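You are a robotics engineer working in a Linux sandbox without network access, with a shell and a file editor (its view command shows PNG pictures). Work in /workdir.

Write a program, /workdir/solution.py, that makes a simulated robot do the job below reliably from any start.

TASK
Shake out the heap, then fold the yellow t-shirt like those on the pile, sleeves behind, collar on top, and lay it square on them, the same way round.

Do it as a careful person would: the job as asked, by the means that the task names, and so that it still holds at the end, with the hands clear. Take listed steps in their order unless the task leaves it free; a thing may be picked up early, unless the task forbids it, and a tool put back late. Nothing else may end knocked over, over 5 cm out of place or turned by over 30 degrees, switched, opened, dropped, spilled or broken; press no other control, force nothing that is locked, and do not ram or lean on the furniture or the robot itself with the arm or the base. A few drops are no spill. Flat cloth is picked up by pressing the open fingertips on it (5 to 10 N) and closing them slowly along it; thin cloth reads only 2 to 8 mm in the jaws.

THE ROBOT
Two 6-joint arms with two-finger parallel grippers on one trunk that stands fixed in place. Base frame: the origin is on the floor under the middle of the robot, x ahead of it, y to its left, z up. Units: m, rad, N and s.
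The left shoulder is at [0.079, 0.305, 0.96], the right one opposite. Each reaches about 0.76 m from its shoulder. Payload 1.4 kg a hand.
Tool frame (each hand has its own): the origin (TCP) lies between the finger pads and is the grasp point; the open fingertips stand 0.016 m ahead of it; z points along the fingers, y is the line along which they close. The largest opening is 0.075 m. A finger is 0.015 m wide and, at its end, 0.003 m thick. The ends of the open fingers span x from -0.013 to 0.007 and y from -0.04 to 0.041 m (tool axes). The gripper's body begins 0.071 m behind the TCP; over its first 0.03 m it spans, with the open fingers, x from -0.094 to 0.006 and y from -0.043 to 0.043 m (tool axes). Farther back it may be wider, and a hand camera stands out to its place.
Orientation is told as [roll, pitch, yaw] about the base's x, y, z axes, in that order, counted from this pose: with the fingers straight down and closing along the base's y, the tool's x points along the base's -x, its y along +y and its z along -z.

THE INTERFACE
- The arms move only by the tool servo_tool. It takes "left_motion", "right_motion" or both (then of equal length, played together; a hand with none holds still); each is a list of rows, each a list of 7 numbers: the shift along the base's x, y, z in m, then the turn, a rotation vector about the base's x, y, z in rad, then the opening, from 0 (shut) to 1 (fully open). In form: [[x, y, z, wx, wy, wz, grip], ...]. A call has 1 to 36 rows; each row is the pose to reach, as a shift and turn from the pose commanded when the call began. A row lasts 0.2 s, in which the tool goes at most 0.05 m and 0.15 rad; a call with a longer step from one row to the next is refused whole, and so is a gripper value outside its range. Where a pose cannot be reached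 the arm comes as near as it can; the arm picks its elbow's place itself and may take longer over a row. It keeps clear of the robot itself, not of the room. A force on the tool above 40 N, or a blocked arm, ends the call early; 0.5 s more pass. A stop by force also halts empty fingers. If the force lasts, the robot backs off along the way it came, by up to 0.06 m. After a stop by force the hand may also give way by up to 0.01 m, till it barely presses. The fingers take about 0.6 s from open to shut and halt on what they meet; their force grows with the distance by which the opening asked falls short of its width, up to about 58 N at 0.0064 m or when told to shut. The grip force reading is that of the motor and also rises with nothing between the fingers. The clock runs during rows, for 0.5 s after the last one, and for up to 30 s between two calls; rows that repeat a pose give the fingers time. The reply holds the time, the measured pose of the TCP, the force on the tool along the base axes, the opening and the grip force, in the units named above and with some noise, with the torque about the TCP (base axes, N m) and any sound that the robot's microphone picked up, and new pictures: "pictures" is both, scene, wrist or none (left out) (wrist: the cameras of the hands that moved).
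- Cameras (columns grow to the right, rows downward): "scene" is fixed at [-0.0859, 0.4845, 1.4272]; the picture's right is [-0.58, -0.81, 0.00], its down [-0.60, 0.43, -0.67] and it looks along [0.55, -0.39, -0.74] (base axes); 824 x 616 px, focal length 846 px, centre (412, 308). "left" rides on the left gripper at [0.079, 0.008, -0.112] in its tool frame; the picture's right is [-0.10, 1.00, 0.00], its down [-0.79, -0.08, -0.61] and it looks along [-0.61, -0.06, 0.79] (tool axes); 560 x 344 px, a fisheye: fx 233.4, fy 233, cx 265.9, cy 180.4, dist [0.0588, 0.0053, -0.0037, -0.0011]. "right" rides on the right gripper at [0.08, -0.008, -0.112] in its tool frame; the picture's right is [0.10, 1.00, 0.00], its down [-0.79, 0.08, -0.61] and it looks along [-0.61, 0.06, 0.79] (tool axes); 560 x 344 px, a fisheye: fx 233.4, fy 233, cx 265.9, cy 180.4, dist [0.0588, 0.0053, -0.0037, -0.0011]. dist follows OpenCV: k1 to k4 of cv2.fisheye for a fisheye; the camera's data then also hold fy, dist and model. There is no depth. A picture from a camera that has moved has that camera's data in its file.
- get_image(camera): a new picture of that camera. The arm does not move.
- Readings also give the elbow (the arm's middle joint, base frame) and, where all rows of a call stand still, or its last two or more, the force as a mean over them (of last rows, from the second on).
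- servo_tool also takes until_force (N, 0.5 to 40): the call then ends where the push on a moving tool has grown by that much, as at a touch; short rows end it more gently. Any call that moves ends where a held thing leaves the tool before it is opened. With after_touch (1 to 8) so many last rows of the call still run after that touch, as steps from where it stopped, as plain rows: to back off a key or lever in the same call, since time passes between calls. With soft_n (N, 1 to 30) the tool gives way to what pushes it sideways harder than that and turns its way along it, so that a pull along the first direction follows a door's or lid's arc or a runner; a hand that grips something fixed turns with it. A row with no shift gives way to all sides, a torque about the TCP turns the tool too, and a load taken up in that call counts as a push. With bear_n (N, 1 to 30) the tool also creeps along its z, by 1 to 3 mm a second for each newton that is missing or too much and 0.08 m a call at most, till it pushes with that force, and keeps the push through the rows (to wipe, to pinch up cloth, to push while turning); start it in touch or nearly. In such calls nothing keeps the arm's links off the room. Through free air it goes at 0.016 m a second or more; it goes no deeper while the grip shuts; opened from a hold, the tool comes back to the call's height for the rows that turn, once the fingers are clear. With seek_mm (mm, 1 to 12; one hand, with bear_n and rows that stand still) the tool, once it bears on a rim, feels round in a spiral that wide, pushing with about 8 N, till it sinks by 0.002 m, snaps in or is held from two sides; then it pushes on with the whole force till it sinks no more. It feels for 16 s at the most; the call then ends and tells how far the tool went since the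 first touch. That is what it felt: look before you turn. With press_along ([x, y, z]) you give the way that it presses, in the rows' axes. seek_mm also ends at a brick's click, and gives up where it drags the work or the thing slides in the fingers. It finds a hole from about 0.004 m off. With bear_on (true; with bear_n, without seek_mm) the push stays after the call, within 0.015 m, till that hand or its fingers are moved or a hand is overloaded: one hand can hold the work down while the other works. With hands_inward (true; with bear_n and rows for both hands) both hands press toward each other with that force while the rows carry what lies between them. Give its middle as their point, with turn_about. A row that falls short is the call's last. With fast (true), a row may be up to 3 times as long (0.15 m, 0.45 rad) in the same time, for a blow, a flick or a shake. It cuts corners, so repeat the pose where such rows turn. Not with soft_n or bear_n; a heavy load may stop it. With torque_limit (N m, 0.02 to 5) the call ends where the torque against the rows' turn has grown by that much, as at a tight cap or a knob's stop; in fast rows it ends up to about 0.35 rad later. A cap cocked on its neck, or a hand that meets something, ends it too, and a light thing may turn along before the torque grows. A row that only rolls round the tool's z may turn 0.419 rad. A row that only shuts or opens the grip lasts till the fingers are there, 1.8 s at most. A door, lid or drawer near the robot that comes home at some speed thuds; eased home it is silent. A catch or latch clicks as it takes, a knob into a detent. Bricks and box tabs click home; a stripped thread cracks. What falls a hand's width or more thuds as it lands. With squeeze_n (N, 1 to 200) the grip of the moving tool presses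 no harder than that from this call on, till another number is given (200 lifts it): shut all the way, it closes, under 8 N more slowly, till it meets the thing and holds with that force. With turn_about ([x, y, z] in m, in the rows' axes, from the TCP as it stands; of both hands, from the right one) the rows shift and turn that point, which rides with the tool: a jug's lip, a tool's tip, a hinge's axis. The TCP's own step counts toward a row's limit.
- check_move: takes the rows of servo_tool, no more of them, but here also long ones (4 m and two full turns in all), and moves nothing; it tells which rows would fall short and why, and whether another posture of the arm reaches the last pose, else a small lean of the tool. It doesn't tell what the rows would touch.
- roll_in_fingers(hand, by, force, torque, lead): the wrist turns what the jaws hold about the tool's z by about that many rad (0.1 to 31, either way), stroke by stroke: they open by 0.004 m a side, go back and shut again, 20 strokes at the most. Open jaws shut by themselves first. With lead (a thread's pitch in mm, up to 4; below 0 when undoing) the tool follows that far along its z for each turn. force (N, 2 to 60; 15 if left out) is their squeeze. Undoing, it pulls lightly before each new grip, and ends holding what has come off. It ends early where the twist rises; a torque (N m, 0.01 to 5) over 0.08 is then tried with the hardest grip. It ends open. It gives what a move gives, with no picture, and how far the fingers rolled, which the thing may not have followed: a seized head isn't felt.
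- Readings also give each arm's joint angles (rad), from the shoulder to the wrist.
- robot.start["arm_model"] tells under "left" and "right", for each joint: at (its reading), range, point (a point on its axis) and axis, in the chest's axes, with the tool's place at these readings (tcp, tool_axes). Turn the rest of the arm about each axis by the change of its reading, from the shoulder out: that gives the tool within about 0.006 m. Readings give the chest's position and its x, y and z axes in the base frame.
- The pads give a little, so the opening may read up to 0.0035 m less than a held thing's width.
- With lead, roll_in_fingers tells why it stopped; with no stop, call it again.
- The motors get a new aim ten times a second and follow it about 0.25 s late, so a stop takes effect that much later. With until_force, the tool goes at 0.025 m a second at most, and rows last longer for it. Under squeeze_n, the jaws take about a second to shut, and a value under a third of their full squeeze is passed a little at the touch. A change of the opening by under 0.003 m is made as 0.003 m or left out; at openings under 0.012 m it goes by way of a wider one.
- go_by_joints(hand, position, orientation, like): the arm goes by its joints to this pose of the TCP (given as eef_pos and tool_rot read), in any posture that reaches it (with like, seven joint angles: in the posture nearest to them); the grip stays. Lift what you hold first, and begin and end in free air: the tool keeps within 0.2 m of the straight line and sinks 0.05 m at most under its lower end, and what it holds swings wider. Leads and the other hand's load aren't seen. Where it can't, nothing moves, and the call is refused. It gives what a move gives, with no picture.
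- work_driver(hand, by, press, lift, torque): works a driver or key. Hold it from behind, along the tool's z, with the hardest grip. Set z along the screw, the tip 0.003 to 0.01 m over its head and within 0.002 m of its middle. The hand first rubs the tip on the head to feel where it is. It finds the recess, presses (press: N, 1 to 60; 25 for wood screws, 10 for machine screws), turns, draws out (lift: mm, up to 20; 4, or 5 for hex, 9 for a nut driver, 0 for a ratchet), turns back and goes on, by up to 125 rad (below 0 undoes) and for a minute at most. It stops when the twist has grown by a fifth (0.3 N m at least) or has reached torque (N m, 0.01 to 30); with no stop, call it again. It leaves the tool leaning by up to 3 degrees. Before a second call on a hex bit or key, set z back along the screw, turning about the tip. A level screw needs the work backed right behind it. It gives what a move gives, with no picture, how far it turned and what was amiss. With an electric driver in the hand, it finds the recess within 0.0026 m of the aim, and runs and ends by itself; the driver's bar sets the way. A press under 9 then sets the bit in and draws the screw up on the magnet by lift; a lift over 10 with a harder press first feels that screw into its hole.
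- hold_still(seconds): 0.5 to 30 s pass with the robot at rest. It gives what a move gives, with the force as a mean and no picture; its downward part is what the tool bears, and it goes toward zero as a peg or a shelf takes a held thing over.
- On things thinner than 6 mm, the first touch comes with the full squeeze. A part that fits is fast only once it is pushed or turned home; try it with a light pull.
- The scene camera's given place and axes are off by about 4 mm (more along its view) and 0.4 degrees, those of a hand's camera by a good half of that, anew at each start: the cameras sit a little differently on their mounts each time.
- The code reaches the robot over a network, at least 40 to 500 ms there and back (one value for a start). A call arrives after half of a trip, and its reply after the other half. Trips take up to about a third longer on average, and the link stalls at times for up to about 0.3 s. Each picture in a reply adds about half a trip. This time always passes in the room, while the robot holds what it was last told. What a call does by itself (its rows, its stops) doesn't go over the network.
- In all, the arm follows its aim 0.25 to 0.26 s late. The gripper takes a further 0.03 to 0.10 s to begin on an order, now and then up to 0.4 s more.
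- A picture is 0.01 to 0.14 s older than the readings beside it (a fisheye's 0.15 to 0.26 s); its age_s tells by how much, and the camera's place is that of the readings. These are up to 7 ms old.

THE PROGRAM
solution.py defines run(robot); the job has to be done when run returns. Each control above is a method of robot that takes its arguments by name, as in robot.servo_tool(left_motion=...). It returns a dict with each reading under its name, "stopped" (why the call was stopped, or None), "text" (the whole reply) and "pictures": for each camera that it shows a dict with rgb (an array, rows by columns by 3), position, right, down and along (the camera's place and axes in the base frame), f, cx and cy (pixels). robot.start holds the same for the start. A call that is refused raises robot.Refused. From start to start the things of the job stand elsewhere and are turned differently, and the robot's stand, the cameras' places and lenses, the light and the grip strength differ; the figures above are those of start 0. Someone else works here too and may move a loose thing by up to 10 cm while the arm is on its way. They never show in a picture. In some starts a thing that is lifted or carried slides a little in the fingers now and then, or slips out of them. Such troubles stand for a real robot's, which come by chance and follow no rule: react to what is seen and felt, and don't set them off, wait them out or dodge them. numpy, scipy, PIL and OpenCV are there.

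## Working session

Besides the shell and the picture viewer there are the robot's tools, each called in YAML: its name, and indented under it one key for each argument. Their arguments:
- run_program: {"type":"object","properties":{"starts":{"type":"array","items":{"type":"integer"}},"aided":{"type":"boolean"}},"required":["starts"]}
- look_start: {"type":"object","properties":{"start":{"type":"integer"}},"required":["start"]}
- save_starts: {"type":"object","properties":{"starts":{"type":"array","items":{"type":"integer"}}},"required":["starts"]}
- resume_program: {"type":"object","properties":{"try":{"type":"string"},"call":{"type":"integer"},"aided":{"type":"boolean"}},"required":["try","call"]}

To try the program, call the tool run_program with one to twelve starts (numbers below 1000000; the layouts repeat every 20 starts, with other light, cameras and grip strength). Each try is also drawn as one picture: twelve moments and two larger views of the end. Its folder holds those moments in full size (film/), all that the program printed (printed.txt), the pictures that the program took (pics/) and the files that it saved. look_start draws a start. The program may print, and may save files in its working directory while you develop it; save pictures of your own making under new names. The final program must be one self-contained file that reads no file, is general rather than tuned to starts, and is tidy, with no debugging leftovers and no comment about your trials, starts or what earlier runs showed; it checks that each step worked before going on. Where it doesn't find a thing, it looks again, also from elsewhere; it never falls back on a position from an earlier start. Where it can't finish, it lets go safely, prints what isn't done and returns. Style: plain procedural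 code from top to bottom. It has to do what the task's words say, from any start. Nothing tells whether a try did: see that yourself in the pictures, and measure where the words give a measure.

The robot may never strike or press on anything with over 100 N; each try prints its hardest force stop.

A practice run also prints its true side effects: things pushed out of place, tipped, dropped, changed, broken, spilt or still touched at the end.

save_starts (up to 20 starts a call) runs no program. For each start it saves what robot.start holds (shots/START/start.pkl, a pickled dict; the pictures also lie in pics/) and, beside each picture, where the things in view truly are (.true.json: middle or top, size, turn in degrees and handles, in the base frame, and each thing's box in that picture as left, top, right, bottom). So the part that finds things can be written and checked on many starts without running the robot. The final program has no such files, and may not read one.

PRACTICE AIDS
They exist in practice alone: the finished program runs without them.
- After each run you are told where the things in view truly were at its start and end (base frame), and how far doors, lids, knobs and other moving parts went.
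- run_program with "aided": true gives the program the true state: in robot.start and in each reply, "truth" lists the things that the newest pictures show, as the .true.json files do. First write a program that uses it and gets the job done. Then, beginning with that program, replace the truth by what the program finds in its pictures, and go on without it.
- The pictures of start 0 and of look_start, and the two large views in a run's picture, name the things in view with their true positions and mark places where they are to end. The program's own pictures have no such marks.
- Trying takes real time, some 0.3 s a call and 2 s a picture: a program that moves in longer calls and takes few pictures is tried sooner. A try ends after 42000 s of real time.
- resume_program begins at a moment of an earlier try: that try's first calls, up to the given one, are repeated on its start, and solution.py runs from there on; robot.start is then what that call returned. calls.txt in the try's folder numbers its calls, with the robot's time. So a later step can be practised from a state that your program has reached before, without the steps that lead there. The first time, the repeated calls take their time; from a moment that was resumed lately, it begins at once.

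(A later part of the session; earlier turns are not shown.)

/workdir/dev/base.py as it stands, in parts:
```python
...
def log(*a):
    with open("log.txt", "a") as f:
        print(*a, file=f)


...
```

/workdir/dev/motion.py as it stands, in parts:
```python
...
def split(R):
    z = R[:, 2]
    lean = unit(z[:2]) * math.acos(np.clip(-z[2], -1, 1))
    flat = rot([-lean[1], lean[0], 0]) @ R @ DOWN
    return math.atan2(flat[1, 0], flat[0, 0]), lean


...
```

```bash
cd /workdir; sed -n 1,290p dev/m4.py
```

```text
# ---------------------------------------------------------------- shaking out

def wrists_for(grasps, end):
    """How two hands must lean and roll to take the grasps without the arms meeting; or None.

    The wrists are set against the turn that they will make on the way to the end.
    """
    ends = both(end, 1.22, 0.35)
    turn = wrap(1.22 - bearing(grasps["left"][0] - grasps["right"][0]))
    rolls = {h: (azimuth(h, ends[h]) - azimuth(h, grasps[h][0]) - turn) / 2 for h in HANDS}
    widest, best = 0.052, None
    for leans in (inward(grasps, lean) for lean in (0.15, 0.35, 0.55)):
        found = {h: stance(h, edge + 0.01 * heading(azimuth(h, edge)), way, 0.025, leans[h], rolls[h])
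                 for h, (edge, way) in grasps.items()}
        if widest > 0.075 or not all(found.values()):
            break
        gap = min(clearance({h: lifted(h, pose[:2], rise) for h, pose in found.items()}) for rise in (0, 0.06, 0.125))
        log("   room %.3f" % gap)  #DEV
        if gap > widest:
            widest, best = gap, (leans, rolls)
    return best


def share_out(pair, end):
    """Gives each of two grasps to the hand on its side; or None if the hands cannot take them."""
    grasps = dict(zip(HANDS, sorted(pair, key=lambda grasp: -grasp[0][1])))
    return grasps if wrists_for(grasps, end) else None


def nearest(tips, xy):
    return min(tips, key=lambda tip: norm(tip[0] - xy))[:2]


def lay_by_tip(view, tips, held, tried):
    """Hangs the shirt from one tip and draws it out in a strip, which has its farthest corner for its other end."""
    held = np.array(held if held else [view["outline"].mean(0)])

    def cost(tip):
        edge, _, blunt = tip
        awkward = abs(norm(edge - BASE["left"][:2]) - 0.38) > 0.17
        return blunt - 0.5 * norm(held - edge).min() + 0.2 * awkward + sum(norm(xy - edge) < 0.04 for xy in tried)

    grasp = next(((edge, way) for edge, way, _ in sorted(tips, key=cost) if stance("left", edge, way, 0.033)), None)
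    if not grasp:
        raise Trouble("the shirt is out of reach")
    tried.append(grasp[0])
    pinch(view, {"left": grasp}, 0.033, doubt=0.02)
    tried.clear()
    way = lay({"left": np.array([0.42, 0.6, 1.34])}, {"left": np.array([0.42, 0.07])})
    held = [fingertips("left")[:2]]
    release(["left"], 0.015 * way)
    return held


def take_off_pile(view):
    """Lifts the shirt straight off the pile by its thickest part and lays it on the table."""
    depth = cv2.distanceTransform(view["patch"].astype(np.uint8), cv2.DIST_L2, 5)
    spot = GRID[np.unravel_index(depth.argmax(), depth.shape)]
    way = heading(azimuth("left", spot) - np.pi / 2)
    pinch(view, {"left": (spot - 0.015 * way, way)}, doubt=1)
    snap("left", "pinched")  #DEV
    carry({"left": ([], lifted("left", measured("left"), 0.38))})
    snap("left", "towing")  #DEV
    way = lay({"left": np.array([0.42, 0.6, 1.34])}, {"left": np.array([0.42, 0.15])})
    held = [fingertips("left")[:2]]
    release(["left"], 0.015 * way)
    return held


def take_pair(view, grasps, end, bite=0.022):
    """Pinches with both hands. Gives how far apart they hold the shirt."""
    pinch(view, grasps, bite, *wrists_for(grasps, end))
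    return norm(fingertips("left") - fingertips("right"))


def lay_by_pair(view, grasps, end):
    """Hangs the shirt from two tips and lays it away from the robot, so that what hung down lies near."""
    top, end = np.array([0.26, 0.3, 1.21]), np.array(end)
    span = min(take_pair(view, grasps, TIPS_PLACE, 0.028) - 0.005, 0.46)
    way = lay(both(top, 1.31, span), both(end, 1.31, span))
    held = [fingertips(h)[:2] for h in HANDS]
    release(HANDS, 0.015 * way)
    return held


def lay_by_hem(view, grasps):
    """Hangs the shirt from its hem and lays it flat toward the robot."""
    top, end, span = np.array([0.659, 0.139, 1.23]), HEM_PLACE, SHIRT_WIDTH - 0.035
    span = min(take_pair(view, grasps, HEM_PLACE) + 0.04, span)
    way = lay(both(top, 1.18, span), both(end, 1.18, span), 0.032)
    held = [fingertips(h)[:2] for h in HANDS]
    release(HANDS, 0.015 * way)
    return held


def change_hands(view, grasps):
    """Lays the hem down so that each hand can take the corner that the other one had."""
    top, end, span = np.array([0.33, 0.43, 1.2]), np.array([0.39, 0.3]), SHIRT_WIDTH - 0.035
    span = min(take_pair(view, grasps, HEM_PLACE) + 0.02, span)
    way = lay(both(top, 1.1, span), both(end, 1.05, span))
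    pivot = fingertips("right")[:2]
    release(["right"], 0.015 * way)
    play(parking())
    arc = [at(pivot + (span - 0.01) * heading(a), TABLE_Z + 0.035) for a in np.linspace(1.05, -0.92, 7)[1:]]
    carry({"left": (arc[:-1], pose_at("left", arc[-1], turned_yaw("left", arc[-1], -1.97)))}, 0.035)
    held = [pivot, fingertips("left")[:2]]
    release(["left"], 0.015 * unit(arc[-1] - arc[-2])[:2])
    return held


def edge_near(view, xy, way):
    """A grasp on the edge that lies just behind xy."""
    u, w = local(view["outline"], (xy - 0.02 * way, way)).T
    return view["outline"][np.argmin(np.hypot(2 * u, w))], way


def body_share(view, frame):
    """How much of the place where the body should lie is covered."""
    return share(view["patch"], frame, (-0.14, 0.14), (0.045, 0.36))


def lies_flat(view, frame):
    """Whether the body lies spread out with straight sides and square corners."""
    corner = min(share(view["patch"], frame, (s * 0.095, s * 0.115), (0.005, 0.025)) for s in (1, -1))
    length = min(ends_at(view, frame, s * 0.075)[1] for s in (1, -1))
    bend = max(np.ptp([outermost(view, frame, s, (w - 0.01, w + 0.01))[0] for w in (0.06, 0.12, 0.18)]) for s in (1, -1))
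    log("FLAT? body %.3f corner %.2f length %.3f sleeve %.2f bend %.3f" % (body_share(view, frame), corner, length, least_sleeve(view, frame), bend), frame)  #DEV
    return body_share(view, frame) > 0.99 and corner > 0.7 and length > SHIRT_LENGTH - 0.03 and bend < 0.016


def least_sleeve(view, frame):
    """How much is to be seen of the sleeve that shows less."""
    return min(share(view["patch"], frame, (s * 0.165, s * 0.215), (0.22, 0.42)) for s in (1, -1))


def shoulder_grasps(view, frame):
    """Grasps at the far corners of a shirt that lies in the frame of its hem."""
    u, w = local(view["outline"], frame).T
    ways = [unit(frame[1] + side * left_of(frame[1])) for side in (1, -1)]
    return share_out([(view["outline"][np.argmax(w + side * u)], -way) for side, way in zip((1, -1), ways)], TIPS_PLACE)


def choose_pair(tips, held, last):
    """Grasps at the two ends of a strip; or at the point that hung lowest and the held tip farthest from it."""
    if last == "tip":
        far = max(tips, key=lambda tip: norm(tip[0] - held[0]))[:2]
        near = nearest(tips, held[0])
        log("   strip", norm(far[0] - near[0]))  #DEV
        return share_out((far, near), TIPS_PLACE) if norm(far[0] - near[0]) > 0.43 else None
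    depths = np.array([abs(local(tip[0], (held[0], unit(held[1] - held[0])))[0]) for tip in tips])
    peak = tips[np.argmax(depths + [0.4 * norm(tip[0] - held).max() - 0.4 * tip[2] for tip in tips])][:2]
    log("   peak", max(depths), peak)  #DEV
    other = nearest(tips, max(held, key=lambda xy: norm(xy - peak[0])))
    return share_out((peak, other), TIPS_PLACE) if max(depths) > 0.17 else None


def choose_move(view, tips, hem, held, moves):
    """The two-handed move that follows the moves of this round, and its grasps; None for them if none would help."""
    last, again = moves[-1], moves[-2:] == ["hem", "hem"]
    face_up = print_of(view, view["yellow"])[1] > 0.002
    if hem and last == "hem":
        frame = square_up(view, hem[0], (1, -1))
        if body_share(view, frame) < 0.93:
            return "hem", None
        if not face_up and "shoulders" not in moves and (again or least_sleeve(view, frame) < 0.03):
            grasps = shoulder_grasps(view, frame)
            if grasps:
                return "shoulders", grasps
    if hem and (face_up or not again):
        frame, width = hem
        corners = [(world([u, ends_at(view, frame, u)[0]], frame), frame[1]) for u in (width / 2 - 0.02, 0.02 - width / 2)]
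        grasps = share_out(corners, HEM_PLACE)
        if grasps:
            return "change" if last != "change" and face_up != (grasps["right"] is corners[0]) else "hem", grasps
    if last in ("hem", "change") and not again:
        return "hem", share_out([edge_near(view, xy, left_of(unit(held[1] - held[0]))) for xy in held], HEM_PLACE)
    if moves[-2:] == ["tip", "tip"] or last == "pair" and moves.count("pair") < 3:
        return "pair", choose_pair(tips, held, last)
    return "pair", None


def shake_out():
    """Lifts, shakes and lays the shirt until it lies flat on its front, hem near. Gives the view and the hem's frame."""
    moves, held, tried = ["heap"], [], []
    while S["reply"]["t"] < TIME_LIMIT:
        last = moves[-1]
        try:
            view = overview("after_%s" % last, TABLE_Z + (0.004 if last == "hem" else 0.008))
            if S["pile"] and off_pile(view["outline"], S["pile"]).min() < 0.01:
                held, moves = take_off_pile(overview("onpile", PILE_Z, spin_for(S["pile"][0]))), ["heap"]
                continue
            tips = find_tips(view)
            hem = last not in ("heap", "tip") and find_hem(view, tips, [np.mean(held, 0)] if last in ("hem", "change") else [])
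            log("STATE", last, "hem", hem or None, "area %.3f" % (view["patch"].sum() * CELL ** 2), "print", print_of(view, view["yellow"])[1])  #DEV
            if hem and last == "hem" and print_of(view, view["yellow"])[1] < 0.0003:
                frame = square_up(view, hem[0], (1, -1))
                if lies_flat(view, frame) and least_sleeve(view, frame) > (0.03 if "shoulders" in moves else 0.08):
                    return view, frame
            move, grasps = choose_move(view, tips, hem, held, moves)
            if not grasps or moves.count("failed") > 1 or len(moves) > 13:
                spread = view["patch"].sum() * CELL ** 2 > 0.07
                move, moves = "tip", ["tip"] if spread or last == "tip" else []
            log("MOVE", move)  #DEV
            if move == "tip":
                held = lay_by_tip(view, tips, held, tried)
            elif move == "pair":
                held = lay_by_pair(view, grasps, (0.55, 0.187) if last == "tip" else TIPS_PLACE)
            elif move == "shoulders":
                held = lay_by_pair(view, grasps, (0.66, 0.18))
            else:
                held = lay_by_hem(view, grasps) if move == "hem" else change_hands(view, grasps)
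            moves.append(move)
        except Trouble as trouble:
            print("While shaking out:", trouble)
            log("TROUBLE", trouble)  #DEV
            let_go()
            moves.append("failed")
    raise Trouble("the shirt would not lie flat")


# ---------------------------------------------------------------- folding

def fold_in(view, frame, side, point, to_along, crease):
    """Turns a point of the shirt's edge over onto its back, so that the side comes to the width of the pile."""
    way = -side * left_of(frame[1])
    bite = pinch(view, {"left": (world(point, frame), way)})
    move = max(2 * (abs(point[0]) - bite - crease), 0.04) * way + (to_along - point[1]) * frame[1]
    steps = [(norm(move) * (1 - math.cos(a)) / 2, 0.4 * norm(move) * math.sin(a) + 0.016 * a / np.pi)
             for a in np.linspace(0, np.pi, 7)[1:]]
    turn_over(["left"], unit(move), steps, 0.6, 0.03)
    release(["left"], 0.01 * way)


def fold_side(view, frame, side):
    """Folds one side onto the back: the hem's corner, the sleeve, then whatever still sticks out."""
    flat = (view, frame)
    level = np.clip(outermost(view, frame, side, (0.22, 0.44))[1], 0.29, 0.35)
    tucks, misses = 0, 0
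    for _ in range(7):
        corner, sleeve, widest = (outermost(view, frame, side, along) for along in ((0.012, 0.035), (0.2, 0.44), (0.02, 0.44)))
        log("WIDTHS", side, np.array([side * outermost(view, frame, side, (w - 0.01, w + 0.01))[0] for w in (0.025, 0.1, 0.2, 0.3, 0.37)]), "corner", corner, "sleeve", sleeve, "widest", widest)  #DEV
        if side * corner[0] > 0.125:
            point, to_along, crease = np.array([corner[0], 0.028]), 0.043, 0.0945 - 0.0025 * side
            log("MOVE corner", side, point)  #DEV
        elif side * sleeve[0] > 0.15:
            point, to_along, crease = sleeve, level + 0.01, 0.0805 + 0.0075 * side
            along = ends_at(view, frame, sleeve[0] - 0.022 * side)[1] - 0.03 - 0.02 * misses
            if along < sleeve[1]:
                point = outermost(view, frame, side, (along - 0.005, along + 0.005))
            log("MOVE sleeve", side, point)  #DEV
        elif side * widest[0] > (0.107 if tucks < 2 else 0.12):
            to_along, crease, tucks = np.clip(widest[1], 0.03, 0.37), 0.076, tucks + 1
            point = outermost(view, frame, side, (to_along - 0.005, to_along + 0.005))
            log("MOVE tuck", side, point)  #DEV
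        else:
            return view, frame
        try:
            fold_in(view, frame, side, point, to_along, crease)
        except Trouble as trouble:
            print("While folding a side:", trouble)
            log("TROUBLE", trouble)  #DEV
            let_go()
            misses += 1
        view = overview("side")
        frame = follow(*flat, view, side)
        S["frame"] = frame  #DEV
    raise Trouble("a side would not stay folded")


def near_sides(view, frame):
    """How far the narrow shirt reaches to the left and to the right at its near end."""
    start = ends_at(view, frame, 0)[0]
    return np.array([outermost(view, frame, s, (start, start + 0.05))[0] for s in (1, -1)])


def near_corners(view, frame):
    """Grasps for both hands at the near end of the narrow shirt."""
    sides = near_sides(view, frame)
    half = np.clip((sides[0] - sides[1]) / 2 - 0.02, 0.068, 0.08)
    return {h: (world([u, ends_at(view, frame, u)[0]], frame), frame[1])
            for h, u in zip(HANDS, sides.mean() + np.array([half, -half]))}


def fold_in_half(view, frame):
    """Folds the hem onto the shoulders. Lifting it first draws the shirt nearer."""
    log("MOVE half")  #DEV
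    hem, shoulders = (world([np.mean([outermost(view, frame, s, (w - 0.03, w + 0.03))[0] for s in (1, -1)]), w], frame)
                      for w in (0.03, 0.35))
    log("AXIS", local(hem, frame), local(shoulders, frame))  #DEV
    frame = (hem - 0.03 * frame[1], unit(shoulders - hem))
```

```bash
cd /workdir; sed -n 290,545p dev/m4.py
```

```text
    frame = (hem - 0.03 * frame[1], unit(shoulders - hem))
    length = np.mean([np.ptp(ends_at(view, frame, u)) for u in (0.06, -0.06)])
    far = 0.307 + 1.2 * np.clip(length - 0.42, -0.02, 0.02)
    log("LENGTH", length, far)  #DEV
    corners = near_corners(view, frame)
    pinch(view, corners, 0.026, inward(corners, 0.3))
    steps = [(part * far, height) for part, height in ((0, 0.18), (0.32, 0.175), (0.65, 0.15), (0.87, 0.085), (1, 0.025))]
    turn_over(HANDS, frame[1], steps, 0.3, 0.04)
    release(HANDS, 0.01 * frame[1])
    view = overview("half", TABLE_Z + 0.015)
    places = local(view["outline"], frame)
    size = np.ptp(places, axis=0)
    log("HALF", size, places.min(0), places.max(0))  #DEV
    if np.any(np.abs(size - [FOLDED_WIDTH, FOLDED_LENGTH]) > 0.06):
        raise Trouble("the fold came out askew")
    return view, (world(places.min(0) + [size[0] / 2, 0], frame), frame[1])


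def turn_face_up(view, frame):
    """Lifts the folded shirt by its fold and lays it down on its other side."""
    log("MOVE flip")  #DEV
    corners = near_corners(view, frame)
    pinch(view, corners, 0.03, inward(corners, 0.3), doubt=0.02)
    now = {h: measured(h) for h in HANDS}
    across = (now["left"][0] - now["right"][0])[:2]
    up, down = {}, {}
    for h, side in zip(HANDS, (1, -1)):
        yaw = split(now[h][1])[0] + bearing(left_of(RUNWAY[1])) - bearing(across)
        lean = -0.3 * side * left_of(RUNWAY[1])
        top, *via, end = (at(world([side * (norm(across) / 2 + 0.002), along], RUNWAY), z)
                          for along, z in ((0, 0.985), (0.09, 0.915), (0.21, 0.805), (0.258, 0.772)))
        up[h] = ([now[h][0] + at(0.05 * frame[1], 0.13), now[h][0] + at(0.03 * frame[1], 0.23)], pose_at(h, top, yaw, lean))
        down[h] = (via, pose_at(h, end, yaw, lean - 0.4 * RUNWAY[1]))
    carry(up, 0.04)
    carry(down, 0.03)
    release(HANDS, 0.01 * RUNWAY[1], 0.03, 0.035 * RUNWAY[1])


# ---------------------------------------------------------------- stacking

def pile_in(cam):
    return find_folded(read_view([cam], PILE_Z - 0.01), "pale")


def find_pile():
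    """Finds the pile from above, then measures its place from close by. Gives the picture from above."""
    for spin in (1.7, 2.1, 1.3, 0.9, 1.7):
        cam = look(spin, "pile")
        pile = pile_in(cam)
        if pile and abs(spin - spin_for(pile[0])) > 0.3:
            cam = look(spin_for(pile[0]), "pile")
            pile = pile_in(cam)
        if not pile:
            continue
        hover = pose_at("left", at(pile[0] - 0.04 * pile[1], PILE_Z + 0.08), bearing(pile[1]) + np.pi / 2)
        if bearing(pile[1]) > 0.79:
            hover = blade_poses([np.array([*world([0.05, 0], pile), PILE_Z + 0.06, bearing(pile[1]), 0.2])])[0]
        play({"left": swing("left", hover, 0.1)}, rest=2)
        close = colours(from_above(picture("left", "pileclose"), PILE_Z - 0.008))
        score, S["pile"] = fit_folded((close["pale"] | close["blue"]) * 1.0 - close["wood"], [pile], 0.04)
        log("PILE", pile, "close", S["pile"], score, "true", S.get("true pile"))  #DEV
        if score > 0.3:
            return cam
    raise Trouble("the pile is not to be seen")


def goal_on_pile():
    """The pile's frame, moved a little if the shirt's corner would come to lie against the beam."""
    gap = world([-FOLDED_WIDTH / 2, -FOLDED_LENGTH / 2], S["pile"])[1] - BEAM[1][1]
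    return S["pile"][0] + [0, np.clip(0.01 - gap, 0, 0.008)], S["pile"][1]


def launch_path(start, way):
    """The fingers' path and the shirt's heading that bring it round to the launch place.

    The shirt follows like a trailer with its axle 0.135 behind the fingers.
    """
    count, first = 60, bearing(way)
    last = first + 2 + wrap(bearing(-LAUNCH[1]) - first - 2)

    def unroll(x):
        angles = np.interp(np.linspace(0, 1, count), np.linspace(0, 1, len(x)), [first, *x[1:]])
        ways = heading(angles)
        return start + (np.cumsum(ways, 0) - way) * x[0] / (count - 1) + 0.135 * (ways - way), angles

    def faults(x):
        path, angles = unroll(x)
        return np.concatenate([200 * (path[-1] - LAUNCH[0]), [x[0], 10 * (angles[-1] - last)],
                               0.15 * np.diff(angles) / math.sqrt(x[0] / count),
                               40 * np.maximum(norm(path - BASE["left"][:2]) - 0.6, 0)])

    guess = [1.3 * norm(LAUNCH[0] - start) + 0.1, *np.linspace(first, last, 12)[1:]]
    return unroll(least_squares(faults, guess, bounds=([0.02] + [-np.inf] * 11, np.inf)).x)


def take_fold(view, folded, offset, bite, lean):
    """Pinches the fold so far to the right of its middle, the fingers leaning to the right."""
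    across = np.mean(near_sides(view, folded)) - offset
    edge, way = world([across, ends_at(view, folded, across)[0]], folded), folded[1]
    roll = wrap(bearing(way) + np.pi / 2 - azimuth("left", edge))
    return pinch(view, {"left": (edge, way)}, bite, {"left": -lean * left_of(way)}, {"left": roll}, doubt=0.02)


def turn_round(view, folded):
    """Draws the folded shirt flat over the table to the launch place, where its collar points away from the robot."""
    log("MOVE tow")  #DEV
    take_fold(view, folded, 0, 0.03, -0.2)
    carry({"left": ([], lifted("left", measured("left"), 0.022))}, 0.012)
    path, angles = launch_path(fingertips("left")[:2], -folded[1])
    poses, extra = [S["origin"]["left"]], np.zeros(2)
    yaws = split(poses[0][1])[0] + angles - angles[0]
    for xy, yaw, lean in list(zip(path, yaws, -0.3 * left_of(heading(angles))))[1:]:
        p, R = pose_at("left", at(xy, TABLE_Z + 0.038), yaw, lean + 0.7 * extra)
        poses.append((p - 0.016 * (UP + R[:, 2]), R))
        extra = split(R)[1] - lean
    move_held(into_rows({"left": poses}, 0, 0.035))
    release(["left"], opening=0.025, sweep=-0.025 * LAUNCH[1])


def blade_poses(keys):
    """Poses that hold the fold level along the fingers' slanted edges, as nearly as the arm allows.

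    A key is the fingertips' place, the bearing of the collar and how far the fingers lean toward it.
    """
    def pose(key, change):
        way = heading(key[3])
        R = rot(at(-(key[4] + change[1]) * left_of(way), 0)) @ posed(key[3] + np.pi / 2, (change[0] - BLADE_LEAN) * left_of(way))
        return key[:3] - 0.016 * R[:, 2], R

    options = sorted(itertools.product(np.arange(0, 0.7, 0.03), np.arange(-0.6, 0.41, 0.1)), key=lambda c: 4 * c[0] + abs(c[1]))
    changes = [next((c for c in options if allowed("left", *pose(key, c), slack=0.01)), None) for key in keys]
    if None in changes:
        raise Trouble("the pile is out of reach")
    return [pose(*pair) for pair in zip(keys, gaussian_filter1d(np.array(changes), 1.5, axis=0, mode="nearest"))]


def lowering(goal, length, hang, tilt):
    """Keys for the fingers from above the pile's collar down to its fold.

    Where the wrist cannot keep the fold level, the shirt hangs to the left by that tilt.
    """
    return [[*world([-BLADE_OFFSET - 0.006 - tilt * (0.05 + 0.04 * math.sin(angle)),
                     length / 2 - 0.003 - part * hang * math.cos(angle)], goal),
             PILE_Z + part * hang * math.sin(angle), bearing(goal[1]), 0.4]
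            for part, angle in ((1.15, 1.62), (1, 1.57), (0.93, 1.15), (0.93, 0.75), (0.97, 0.4), (1, 0.15))]


def lay_on_pile(view, folded):
    """Lifts the shirt by its fold, sets its collar on the pile's collar and lowers it about that end."""
    log("MOVE lay")  #DEV
    goal, length = goal_on_pile(), np.ptp(local(view["outline"], folded)[:, 1])
    hang = length + 0.005 - take_fold(view, folded, BLADE_OFFSET, 0.052, BLADE_LEAN)
    snap("left", "pinched")  #DEV
    up = [[*fingertips("left") + at(gone * folded[1], rise), bearing(folded[1]), lean]
          for gone, rise, lean in ((0, 0, 0.09), (0.02, 0.1, 0.1), (0.04, 0.16, 0.2), (0.07, 0.24, 0.3))]
    top = blade_poses(np.array(lowering(goal, length, hang, 0)[:1]))[0]
    tilt = max(math.asin(-top[1][2] @ [math.cos(BLADE_LEAN), 0, math.sin(BLADE_LEAN)]), 0)
    down = lowering(goal, length, hang, tilt)
    log("TILT", tilt)  #DEV
    for keys in map(np.array, (up, [up[-1], down[0]], down)):
        steps = np.vstack([np.linspace(a, b, math.ceil(norm(b[:3] - a[:3]) / 0.012) + 1)[1:] for a, b in zip(keys, keys[1:])])
        move_held(into_rows({"left": [S["origin"]["left"]] + blade_poses(steps)}, 0, 0.026))
        snap("left", "towing")  #DEV
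    release(["left"], opening=0.025, sweep=-0.02 * goal[1])
    snap("left", "released")  #DEV
    pat(goal, length)


def pat(frame, length):
    """Presses the fold flat where the fingers have curled it up."""
    for across in (0, -0.055, 0.055):
        low = pose_at("left", at(world([across, 0.025 - length / 2], frame), PILE_Z + 0.026), bearing(frame[1]) + np.pi / 2)
        high = lifted("left", low, 0.06)
        play({"left": line(S["origin"]["left"], high, 0.33) + line(high, low, 0.33, 0.015) + line(low, high, 0.33, 0.03)})


def misfit(view, pile):
    """The worst of the ways in which the shirt fails to match the pile, as a part of what is tolerable."""
    folded = find_folded(view, "yellow", bearing(pile[1]) + np.arange(-0.5, 0.51, 0.1))
    if not folded:
        return np.inf
    usual, most = reaches(view, folded)
    sizes = ((usual + most) / 2 - PILE_EDGES).reshape(2, 2).sum(1)
    edges = np.mean(reaches(view, pile), 0) - PILE_EDGES
    turn = wrap(bearing(folded[1]) - bearing(pile[1]))
    centring = local(print_of(view, view["yellow"])[0], folded)[0]
    log("FINAL sizes", sizes, "edges", edges, "out", most - usual, "turn %.2f print %.3f" % (turn, centring))  #DEV
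    return np.abs([*sizes / 0.023, *edges / 0.022, *(most - usual) / 0.017, turn / 0.15, centring / 0.02]).max()


def bring_to_launch(leeway):
    """Checks the fold from the front and turns the shirt round. Gives a view of it and its frame."""
    collar, spin = np.pi - 0.3, 0.0
    for _ in range(4):
        view = overview("flipped", TABLE_Z + 0.015, spin)
        folded = find_folded(view, "yellow", collar + np.arange(-1, 1.01, 0.1))
        if not folded:
            raise Trouble("the folded shirt does not show its front")
        log("CHECK", *reaches(view, folded))  #DEV
        if np.abs((reaches(view, folded)[0] - PILE_EDGES).reshape(2, 2).sum(1)).max() > 0.028 * leeway:
            raise Trouble("the folded shirt is not of the pile's size")
        if folded[1] @ LAUNCH[1] > 0.85 and norm(local(folded[0], LAUNCH) - [0, 0.09]) < 0.08:
            return view, folded
        try:
            turn_round(view, folded)
        except Trouble as trouble:
            print("While turning the shirt round:", trouble)
            log("TROUBLE", trouble)  #DEV
            let_go()
        collar, spin = split(measured("left")[1])[0] - np.pi / 2, 0.6
    raise Trouble("the folded shirt would not turn round")


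def stack(leeway):
    """Turns the folded shirt round and lays it on the pile. Gives its misfit there."""
    view, folded = bring_to_launch(leeway)
    above = find_pile()
    lay_on_pile(view, folded)
    pile = pile_in(above)
    return misfit(overview("flipped", PILE_Z + 0.015, spin_for(pile[0])), pile)


def run(robot):
    S.update(robot=robot, reply=robot.start, grip={h: 1.0 for h in HANDS}, pile=None,
             weight=np.eye(3) / 0.05 ** 2, evidence=np.zeros(3))
    S["origin"] = {h: measured(h) for h in HANDS}
    for attempt in itertools.count():
        try:
            view, frame = shake_out()
            for side in (1, -1):
                view, frame = fold_side(view, frame, side)
            turn_face_up(*fold_in_half(view, frame))
            last = S["reply"]["t"] > TIME_LIMIT - 330
            worst = stack(2 if last else 1)
            log("MISFIT %.2f" % worst)  #DEV
            if worst < 1 + 0.05 * attempt:
                return
            print("The shirt does not lie neatly on the pile.")
            if last:
                return
        except Trouble as trouble:
            print("A step failed:", trouble)
            log("TROUBLE", trouble)  #DEV
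            let_go()
            if S["reply"]["t"] > TIME_LIMIT:
                print("The shirt is not folded and stacked.")
                return
        except Exception as e:  #DEV
            import traceback  #DEV
            log(traceback.format_exc())  #DEV
            print(repr(e))  #DEV
            return  #DEV
```

```bash
cd /workdir; cat /tmp/t80.py; echo ------; cat /tmp/t81.py; echo -----; cat /tmp/t75.py | head -50; ls; ls runs | tail -30 | tr '\n' ' '
```

```text
import sys,re,glob,pickle; sys.path.insert(0,'/workdir/dev')
from lib2 import *
m=load('m1',quiet=True)
pat=re.compile(r'  t=([\d.]+) \((\d+)s\) (left|right) to \[([^\]]*)\] y(\S+) \[([^\]]*)\] err \[([^\]]*)\] \[([^\]]*)\] F \[([^\]]*)\] open (\S+)')
rec=[]
for r in sorted(glob.glob('runs/04[238]_*')):
    L=open(r+'/log.txt').read().split('\n'); move=None; att={}; hist={'left':[],'right':[]}; shift={}; Rs={}; air={}; lastF={}
    for l in L:
        if l.startswith('MOVE'): move=l.split()[1]
        if l.startswith('PINCH'):
            h=l.split()[1]; att[h]=0; a=re.search(r'\((-?[\d.e-]+), array\(\[([^\]]*)\]\)\) r',l)
            if a: Rs[h]=m.posed(float(a[1]),np.array(a[2].split(','),float))
        if l.startswith('shift'):
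            w=l.split(); h=w[2] if w[1]=='again' else w[1]; hist[h]=[]; shift[h]=np.array(re.search(r'\[([^\]]*)\]',l)[1].split(),float); air[h]=lastF.get(h)
        k=pat.match(l)
        if k: lastF[k[3]]=float(k[9].split(',')[2])
        if k and shift.get(k[3]) is not None:
            h=k[3]; p=np.array(k[4].split(),float); e=np.array(k[7].split(),float); F=np.array(k[9].split(','),float); o=float(k[10])
            if p[2]>0.8: continue
            hist[h].append((p,e,F,o,np.array(k[8].split(),float)))
            if o<0.02 and len(hist[h])>1:
                R=Rs[h]; z0=0.74-(m.TIPS@R.T)[:,2].min(); out=m.heading(m.azimuth(h,p))
                rec.append(dict(run=r[5:8],s=r.split('start')[1],t=float(k[1]),h=h,move=move,att=att.get(h,0),r=np.linalg.norm(p[:2]-m.BASE[h][:2]),o=o,xy=p[:2],R=R,z0=z0,lean=m.split(R)[1],lo=m.split(R)[1]@out,ls=m.split(R)[1]@m.left_of(out),
                    roll=m.wrap(m.split(R)[0]-m.azimuth(h,p)),steps=[(a[0][2]-z0,a[0][2]+a[1][2]-z0,a[2][2]) for a in hist[h][:-1]],air=air[h],shift=shift[h],out=out,Fc=F[2],zc=p[2]+e[2]-z0,
                    drift=1+(e[:2]-hist[h][-2][1][:2])@m.unit((p-hist[h][-2][0])[:2])/(hist[h][-2][3]/2)))
                att[h]=att.get(h,0)+1; shift[h]=None
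pickle.dump(rec,open('/tmp/pinches2.pkl','wb'))
for s in ('101','102','107','113'):
  for h in ('left','right'):
    X=sorted([q for q in rec if q['s']==s and q['h']==h and q['att']==0 and q['move'] not in('flip','tow','lay')],key=lambda q:q['r'])
    print(s,h[0],' '.join('%.2f/%.1f:%.0f,%.0f,F%.0f'%(q['r'],q['lo'],q['steps'][0][0]*1000,q['steps'][0][1]*1000,q['steps'][0][2]) for q in X))
------
import pickle,numpy as np,glob,re
np.set_printoptions(precision=2,suppress=True,linewidth=200)
rec=[q for q in pickle.load(open('/tmp/pinches2.pkl','rb')) if q['att']==0 and q['move'] not in('flip','tow','lay','towon')]
# the touch height: measured height on the first firm step, less the give per newton
for q in rec:
    st=next((s for s in q['steps'] if s[2]>5),q['steps'][-1]); q['zm'],q['F'],q['zc0']=st[1],st[2],st[0]
for h in ('left','right'):
    X=[q for q in rec if q['h']==h]; S=sorted({q['s'] for q in X},key=int); I=np.array([[q['s']==s for s in S] for q in X],float)
    y=np.array([q['zm'] for q in X])*1000; r=np.array([q['r'] for q in X]); lo=np.array([q['lo'] for q in X]); ls=np.array([q['ls'] for q in X]); F=np.array([q['F'] for q in X]); ro=np.array([q['roll'] for q in X])
    G=np.column_stack([r-0.45,lo,ls,F-8,np.ones(len(r))])
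    for name,cols in (('none',[]),('const',[1+0*r]),('r',[r]),('lo',[lo]),('const+r',[1+0*r,r-0.45]),('const+lo',[1+0*r,lo]),('r+lo',[r,lo]),('r+lo+ls',[r,lo,ls]),('c+r+lo+ls',[1+0*r,r-.45,lo,ls])):
        A=np.column_stack([G]+[I*c[:,None] for c in cols]); x,_,rk,_=np.linalg.lstsq(A,y,rcond=None); res=y-A@x
        print(h,name,'rms %.2f'%np.sqrt((res**2).sum()/(len(y)-rk)),'far %.2f'%res[r>0.55].std(),x[:5] if not cols else [round(x[5+i*len(S):5+(i+1)*len(S)].std(),1) for i in range(len(cols))])
        if name=='const+lo' and h=='left': slope=dict(zip(S,x[5+len(S):]))
E=[]
for s in slope:
    L=[l for l in open(glob.glob('runs/04[238]_start%s/log.txt'%s)[0]) if l.startswith('eps')]
    E.append([slope[s],*(np.array(L[-1].strip()[5:-1].split(),float)*100)])
E=np.array(E); print(np.corrcoef(E.T)[0]); print(E[np.argsort(E[:,0])].T)
import sys; sys.path.insert(0,'/workdir/dev')
from lib2 import *
m=load('m1','m2',quiet=True)
d=shot(glob.glob('runs/048_start100/shot_001*')[0]); cam=cam_of(m,d); p,R=d['pose']; q=m.inverse('left',p,R)
J=np.column_stack([m.rotvec(m.forward('left',q+1e-4*e)[1]@m.forward('left',q)[1].T)/1e-4 for e in np.eye(6)[3:]])
M=np.linalg.solve(J,cam['axes']); print('eps->joints',M)
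Q=E[:,1:]@M.T/100; A=np.column_stack([Q,np.ones(len(Q))]); x=np.linalg.lstsq(A,E[:,0],rcond=None)[0]; print('slope on joints',x,'res',(E[:,0]-A@x).std()); print('sd',Q.std(0)*100,'mean',Q.mean(0)*100, np.corrcoef(Q.T))
A=A[:,[0,3]]; x=np.linalg.lstsq(A,E[:,0],rcond=None)[0]; print(x,(E[:,0]-A@x).std()); print(Q[np.argsort(E[:,0])].T*100)
-----
import sys,re,glob,numpy as np,pickle
pat=re.compile(r'  t=([\d.]+) \((\d+)s\) (left|right) to \[([^\]]*)\] y(\S+) \[([^\]]*)\] err \[([^\]]*)\] \[([^\]]*)\] F \[([^\]]*)\] open (\S+)')
BASE={'left':np.array([.06,.3]),'right':np.array([.06,-.3])}
rec=[]
for r in sorted(glob.glob('runs/04[238]_*')):
    L=open(r+'/log.txt').read().split('\n'); move=None; att={}; hist={'left':[],'right':[]}; shift={}
    for l in L:
        if l.startswith('MOVE'): move=l.split()[1]
        if l.startswith('PINCH'): att[l.split()[1]]=0
        if l.startswith('shift'):
            w=l.split(); h=w[2] if w[1]=='again' else w[1]; hist[h]=[]; shift[h]=True
        k=pat.match(l)
        if k and shift.get(k[3]):
            h=k[3]; p=np.array(k[4].split(),float); e=np.array(k[7].split(),float); F=np.array(k[9].split(','),float); o=float(k[10]); lean=np.array(k[6].split(),float)
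            hist[h].append((p,e,F,o))
            if o<0.02 and len(hist[h])>1:
                pre=hist[h][-2]
                rec.append(dict(run=r[5:8],s=r.split('start')[1],t=float(k[1]),h=h,move=move,att=att.get(h,0),r=np.linalg.norm(p[:2]-BASE[h]),o=o,F=pre[2][2],zcmd=pre[0][2],zm=pre[0][2]+pre[1][2],n=len(hist[h])-1,Fc=F[2],lean=np.linalg.norm(lean),F0=hist[h][0][2][2]))
                att[h]=att.get(h,0)+1; shift[h]=False
pickle.dump(rec,open('/tmp/pinches.pkl','wb'))
for run in ('042','043','048'):
    out=[]
    for a,b in ((0,.3),(.3,.42),(.42,.52),(.52,.58),(.58,.62),(.62,.8)):
        x=[q for q in rec if q['run']==run and q['att']==0 and a<=q['r']<b]
        if x: out.append('%.2f: %d/%d F%.1f n%.1f'%(a,sum(q['o']<0.00195 for q in x),len(x),np.mean([q['F'] for q in x]),np.mean([q['n'] for q in x])))
    print(run,' | '.join(out))
for s in sorted({q['s'] for q in rec if q['run']=='048'}):
    print(s,' '.join('%s%s%.2f:%.1f(%.0f)'%(q['move'][:2],q['h'][0],q['r'],q['o']*1000,q['F']) for q in rec if q['s']==s and q['o']<0.00195))
__pycache__
dev
pics
runs
shots
solution.py
start0
view
042_start59 042_start62 043_start61 043_start63 043_start65 043_start66 043_start67 043_start68 043_start71 043_start72 043_start73 043_start76 043_start79 043_start82 044_start40 045_start40 046_start40 047_start40 048_start100 048_start101 048_start102 048_start103 048_start105 048_start106 048_start107 048_start108 048_start112 048_start113 048_start114 048_start119 
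```

```bash
cd /workdir; cat > /tmp/t82.py <<'E'
import sys,re,glob,numpy as np,pickle
np.set_printoptions(precision=3,suppress=True,linewidth=200)
M0=np.array([-0.212,0.773,0.601])
def arr(s): return np.array(s.replace(',',' ').split(),float)
rec=[]
for r in sorted(glob.glob('runs/04[238]_*')):
    L=open(r+'/log.txt').read().split('\n'); eps=np.zeros(3); cur=None
    for l in L:
        if l.startswith('eps'): eps=arr(l.strip()[5:-1])
        if l.startswith('WIDTHS'):
            side=int(l.split()[1]); A=[arr(x) for x in re.findall(r'\[([^\]]*)\]',l)]
            if cur and cur['side']==side:
                cur.update(after=A[0],corner=A[1],sleeve=A[2],widest=A[3],d=M0@eps); rec.append(cur)
            cur=None; before=A[0]
        k=re.match(r'MOVE (corner|sleeve|tuck) (-?1) \[([^\]]*)\]',l)
        if k: cur=dict(run=r[5:8],s=r.split('start')[1],kind=k[1],side=int(k[2]),pt=arr(k[3]),empty=0,before=before,fail=0)
        if cur and l.startswith('PINCH'): cur['r']=float(re.search(r' r ([\d.]+)',l)[1]); cur['op']=float(l.split()[-1])
        if cur and l.startswith('EMPTY'): cur['empty']+=1
        if cur and l.startswith('TROUBLE'): cur['fail']=1
pickle.dump(rec,open('/tmp/folds.pkl','wb'))
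for kind in ('corner','sleeve','tuck'):
  for side in (1,-1):
    print(kind,side)
    for q in sorted([q for q in rec if q['kind']==kind and q['side']==side],key=lambda q:q['d']):
        if q['run']=='042': continue
        print('  %s %3s d%+.2f r%.2f op%.0f e%d%s u%.0f,%.0f'%(q['run'][1:],q['s'],q['d'],q.get('r',0),q.get('op',0)*1000,q['empty'],'F' if q['fail'] else ' ',abs(q['pt'][0])*1000,q['pt'][1]*1000),(q['after']*1000).astype(int), 'max %.0f@%.0f'%(abs(q['widest'][0])*1000,q['widest'][1]*1000) if kind!='corner' else '')
E
python3 /tmp/t82.py
```

```text
corner 1
  48 107 d-0.05 r0.32 op40 e0  u152,28 [ 98 114 139 179 180] 
  43  67 d-0.04 r0.32 op40 e0  u158,28 [ 87 101 120 207 160] 
  43  82 d-0.03 r0.34 op40 e0  u157,28 [ 88 103 122 176 177] 
  48 102 d-0.03 r0.32 op40 e0  u151,28 [ 96 112 136 209 169] 
  43  66 d-0.01 r0.32 op40 e0  u159,28 [ 97 111 140 171 178] 
  48 106 d-0.01 r0.30 op40 e0  u158,28 [ 93 109 133 219 172] 
  48 119 d-0.01 r0.32 op40 e0  u159,28 [ 97 116 137 182 200] 
  48 100 d-0.01 r0.33 op40 e0  u158,28 [100 115 145 197 178] 
  48 114 d-0.01 r0.34 op40 e0  u156,28 [ 98 119 144 190 188] 
  43  79 d+0.00 r0.33 op40 e0  u159,28 [ 99 116 136 243 190] 
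  43  79 d+0.01 r0.33 op40 e0  u162,28 [ 94 114 138 201 191] 
  43  68 d+0.03 r0.32 op40 e0  u160,28 [103 118 142 234 161] 
  43  71 d+0.03 r0.34 op40 e0  u159,28 [100 116 138 201 200] 
  43  76 d+0.03 r0.31 op40 e0  u156,28 [101 119 144 176 197] 
  48 108 d+0.03 r0.33 op40 e0  u154,28 [ 96 116 141 208 195] 
  48 103 d+0.04 r0.33 op40 e0  u158,28 [100 113 131 194 194] 
  48 105 d+0.05 r0.34 op40 e0  u159,28 [110 134 152 234 203] 
  48 101 d+0.05 r0.34 op40 e0  u161,28 [100 115 131 219 193] 
  43  65 d+0.06 r0.34 op40 e0  u162,28 [111 130 151 217 205] 
  43  61 d+0.06 r0.34 op40 e0  u161,28 [107 119 139 203 170] 
  48 112 d+0.06 r0.33 op40 e0  u167,28 [104 119 155 217 208] 
  48 113 d+0.08 r0.33 op40 e0  u145,28 [144 122  89  99 108] 
  48 113 d+0.08 r0.35 op40 e2  u158,28 [134 164 179 243 207] 
  48 113 d+0.08 r0.33 op40 e1  u134,28 [ 96 137 168 243 196] 
  48 113 d+0.09 r0.33 op40 e0  u144,28 [147 128  92 100 107] 
  48 113 d+0.09 r0.33 op40 e0  u147,28 [114 120  92 101 109] 
  43  73 d+0.09 r0.34 op40 e0  u153,28 [116 139 167 216 199] 
corner -1
  48 107 d-0.05 r0.23 op40 e0  u155,28 [ 96 112 137 194 143] 
  43  67 d-0.04 r0.22 op40 e0  u160,28 [101 115 129 200 166] 
  43  82 d-0.03 r0.22 op40 e0  u158,28 [ 89 103 124 214 170] 
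  48 102 d-0.03 r0.23 op40 e0  u154,28 [ 94 114 131 210 160] 
  43  66 d-0.01 r0.23 op40 e0  u154,28 [ 95 110 125 208 153] 
  48 119 d-0.01 r0.23 op40 e0  u160,28 [ 99 117 132 187 172] 
  48 106 d-0.01 r0.23 op40 e0  u157,28 [ 96 108 140 190 163] 
  48 114 d-0.01 r0.24 op40 e0  u157,28 [105 119 140 178 171] 
  48 100 d-0.00 r0.22 op40 e0  u162,28 [ 92 106 127 195 178] 
  43  79 d+0.00 r0.23 op40 e0  u161,28 [ 93 113 138 207 171] 
  43  79 d+0.01 r0.23 op40 e0  u164,28 [103 117 131 195 169] 
  43  71 d+0.03 r0.22 op40 e0  u162,28 [ 99 115 132 194 188] 
  43  76 d+0.03 r0.21 op40 e2  u156,28 [103 120 147 216 192] 
  43  68 d+0.03 r0.21 op40 e0  u155,28 [109 128 165 173 128] 
  48 108 d+0.03 r0.21 op40 e0  u165,28 [103 119 143 188 178] 
  48 103 d+0.04 r0.23 op40 e0  u162,28 [104 122 144 190 172] 
  48 101 d+0.05 r0.25 op40 e0  u164,28 [102 122 144 172 183] 
  48 105 d+0.05 r0.23 op40 e0  u160,28 [ 87 106 134 243 185] 
  48 112 d+0.05 r0.23 op40 e0  u171,28 [ 97 116 134 218 194] 
  43  65 d+0.06 r0.24 op40 e0  u167,28 [ 99 115 131 230 174] 
  43  73 d+0.08 r0.25 op40 e0  u162,28 [106 124 146 208 200] 
sleeve 1
  48 107 d-0.05 r0.59 op40 e0  u190,337 [ 89  97  88  98 107] max 107@371
  43  67 d-0.04 r0.55 op40 e0  u212,283 [ 85  97 100 100 100] max 100@252
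  43  82 d-0.03 r0.59 op40 e0  u185,338 [84 96 88 82 87] max 96@101
  48 102 d-0.03 r0.57 op40 e0  u209,300 [ 90  96  92  97 105] max 105@371
  43  66 d-0.02 r0.60 op40 e0  u182,347 [ 94 103  98  94 100] max 103@136
  48 106 d-0.01 r0.58 op40 e0  u226,321 [ 88  92  92  98 102] max 107@392
  48 119 d-0.01 r0.59 op40 e0  u205,342 [ 91  97  94 100 105] max 105@356
  48 114 d-0.01 r0.61 op40 e0  u206,337 [ 80  85  80  91 100] max 100@375
  48 100 d-0.01 r0.58 op40 e0  u197,313 [100 101  95  88  85] max 104@61
  43  79 d+0.00 r0.59 op40 e2  u243,308 [ 93  95  98 112 120] max 120@371
  43  79 d+0.01 r0.58 op40 e1  u203,321 [88 88 85 88 88] max 91@219
  43  71 d+0.03 r0.59 op40 e0  u206,332 [ 87  91  99 101 105] max 108@379
  43  76 d+0.03 r0.60 op40 e0  u197,362 [72 79 82 92 95] max 96@356
  43  68 d+0.03 r0.56 op40 e0  u235,286 [ 96  92  93  97 104] max 104@361
  48 108 d+0.03 r0.58 op40 e0  u208,314 [67 74 79 93 99] max 101@381
  48 103 d+0.04 r0.59 op40 e0  u198,331 [ 97 115 107  93  84] max 115@104
  43  61 d+0.05 r0.62 op40 e3F u223,331 [107 119 139 210 167] max 223@332
  43  61 d+0.05 r0.62 op40 e3F u222,329 [108 119 138 211 166] max 223@331
  43  61 d+0.05 r0.62 op40 e3F u218,329 [106 118 138 212 165] max 222@329
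  48 101 d+0.05 r0.60 op40 e2  u223,318 [100 107 103 109 114] max 115@372
  48 105 d+0.05 r0.59 op40 e2  u234,309 [ 93 101 104 110 115] max 117@377
  43  61 d+0.05 r0.62 op40 e3F u214,334 [105 117 138 209 165] max 218@329
  43  61 d+0.05 r0.62 op40 e3F u215,338 [107 119 139 206 165] max 214@334
  43  65 d+0.06 r0.60 op40 e1  u217,318 [106 112  89  91 100] max 116@71
  48 112 d+0.06 r0.57 op40 e2  u217,303 [118 115  95 101 111] max 119@61
  48 113 d+0.08 r0.59 op40 e2  u243,297 [145 116  88 100 109] max 145@36
  43  73 d+0.09 r0.59 op40 e1  u216,306 [114 152 115 108 109] max 159@61
sleeve -1
  48 107 d-0.05 r0.52 op40 e0  u197,315 [52 59 67 74 77] max 77@344
  43  67 d-0.04 r0.48 op40 e0  u202,295 [63 69 72 77 81] max 81@355
  43  82 d-0.03 r0.49 op40 e0  u214,292 [85 86 82 78 79] max 87@106
  48 102 d-0.03 r0.52 op40 e0  u211,309 [ 59  69  77  88 101] max 103@380
  43  66 d-0.01 r0.50 op40 e0  u210,290 [82 85 88 91 93] max 95@345
  48 119 d-0.01 r0.54 op40 e0  u199,333 [42 58 69 78 82] max 85@371
  48 106 d-0.01 r0.53 op40 e0  u199,326 [51 63 70 82 88] max 88@360
  48 114 d-0.01 r0.48 op40 e0  u183,269 [53 63 67 75 84] max 85@375
  48 100 d-0.00 r0.50 op40 e0  u195,313 [58 68 76 80 87] max 88@365
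  43  79 d-0.00 r0.51 op40 e0  u209,307 [48 58 65 74 72] max 74@331
  43  79 d+0.00 r0.53 op40 e0  u201,327 [64 73 76 82 82] max 82@339
  43  76 d+0.03 r0.51 op40 e0  u217,315 [56 61 73 80 88] max 88@371
  43  71 d+0.03 r0.47 op40 e0  u197,282 [59 68 68 73 80] max 81@377
  43  68 d+0.03 r0.45 op40 e0  u212,260 [96 96 96 97 98] max 99@203
  48 108 d+0.03 r0.45 op40 e0  u196,260 [45 59 69 81 93] max 94@384
  48 103 d+0.04 r0.46 op40 e0  u200,261 [40 51 63 78 91] max 93@391
  48 101 d+0.05 r0.58 op40 e0  u182,354 [74 84 88 86 80] max 89@219
  48 105 d+0.05 r0.53 op40 e1  u243,311 [ 79  81  89  93 102] max 106@394
  48 112 d+0.05 r0.53 op40 e0  u222,322 [75 80 82 82 87] max 88@354
  43  65 d+0.06 r0.53 op40 e0  u231,309 [62 65 71 75 83] max 85@386
  43  73 d+0.08 r0.53 op40 e0  u209,302 [81 80 76 75 77] max 82@125
tuck 1
  48 107 d-0.05 r0.60 op40 e0  u106,370 [87 94 85 82 82] max 95@105
  43  79 d+0.00 r0.59 op40 e0  u119,370 [ 97 100 101  95  90] max 101@153
  43  71 d+0.03 r0.59 op40 e0  u104,370 [91 95 99 97 95] max 100@217
  48 103 d+0.04 r0.36 op40 e0  u115,104 [ 92  98 101  93  83] max 101@175
  48 101 d+0.05 r0.61 op40 e0  u110,370 [ 98 107 104 103 106] max 110@163
  48 105 d+0.05 r0.59 op40 e1  u115,370 [ 98 100 101  99  98] max 101@210
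  48 101 d+0.05 r0.61 op40 e0  u114,371 [ 98 107 104 107 111] max 114@389
  43  65 d+0.06 r0.34 op40 e0  u114,71 [ 81  89  85  94 103] max 105@380
  48 112 d+0.06 r0.59 op40 e0  u111,370 [ 97 102  97 100 103] max 104@318
  48 112 d+0.06 r0.32 op40 e0  u118,61 [ 89 100  97 104 111] max 111@376
  43  73 d+0.08 r0.59 op40 e1  u112,350 [ 83 102  94  94  94] max 102@120
  43  73 d+0.09 r0.37 op40 e0  u158,61 [ 83 104 101 108 109] max 112@350
tuck -1
```

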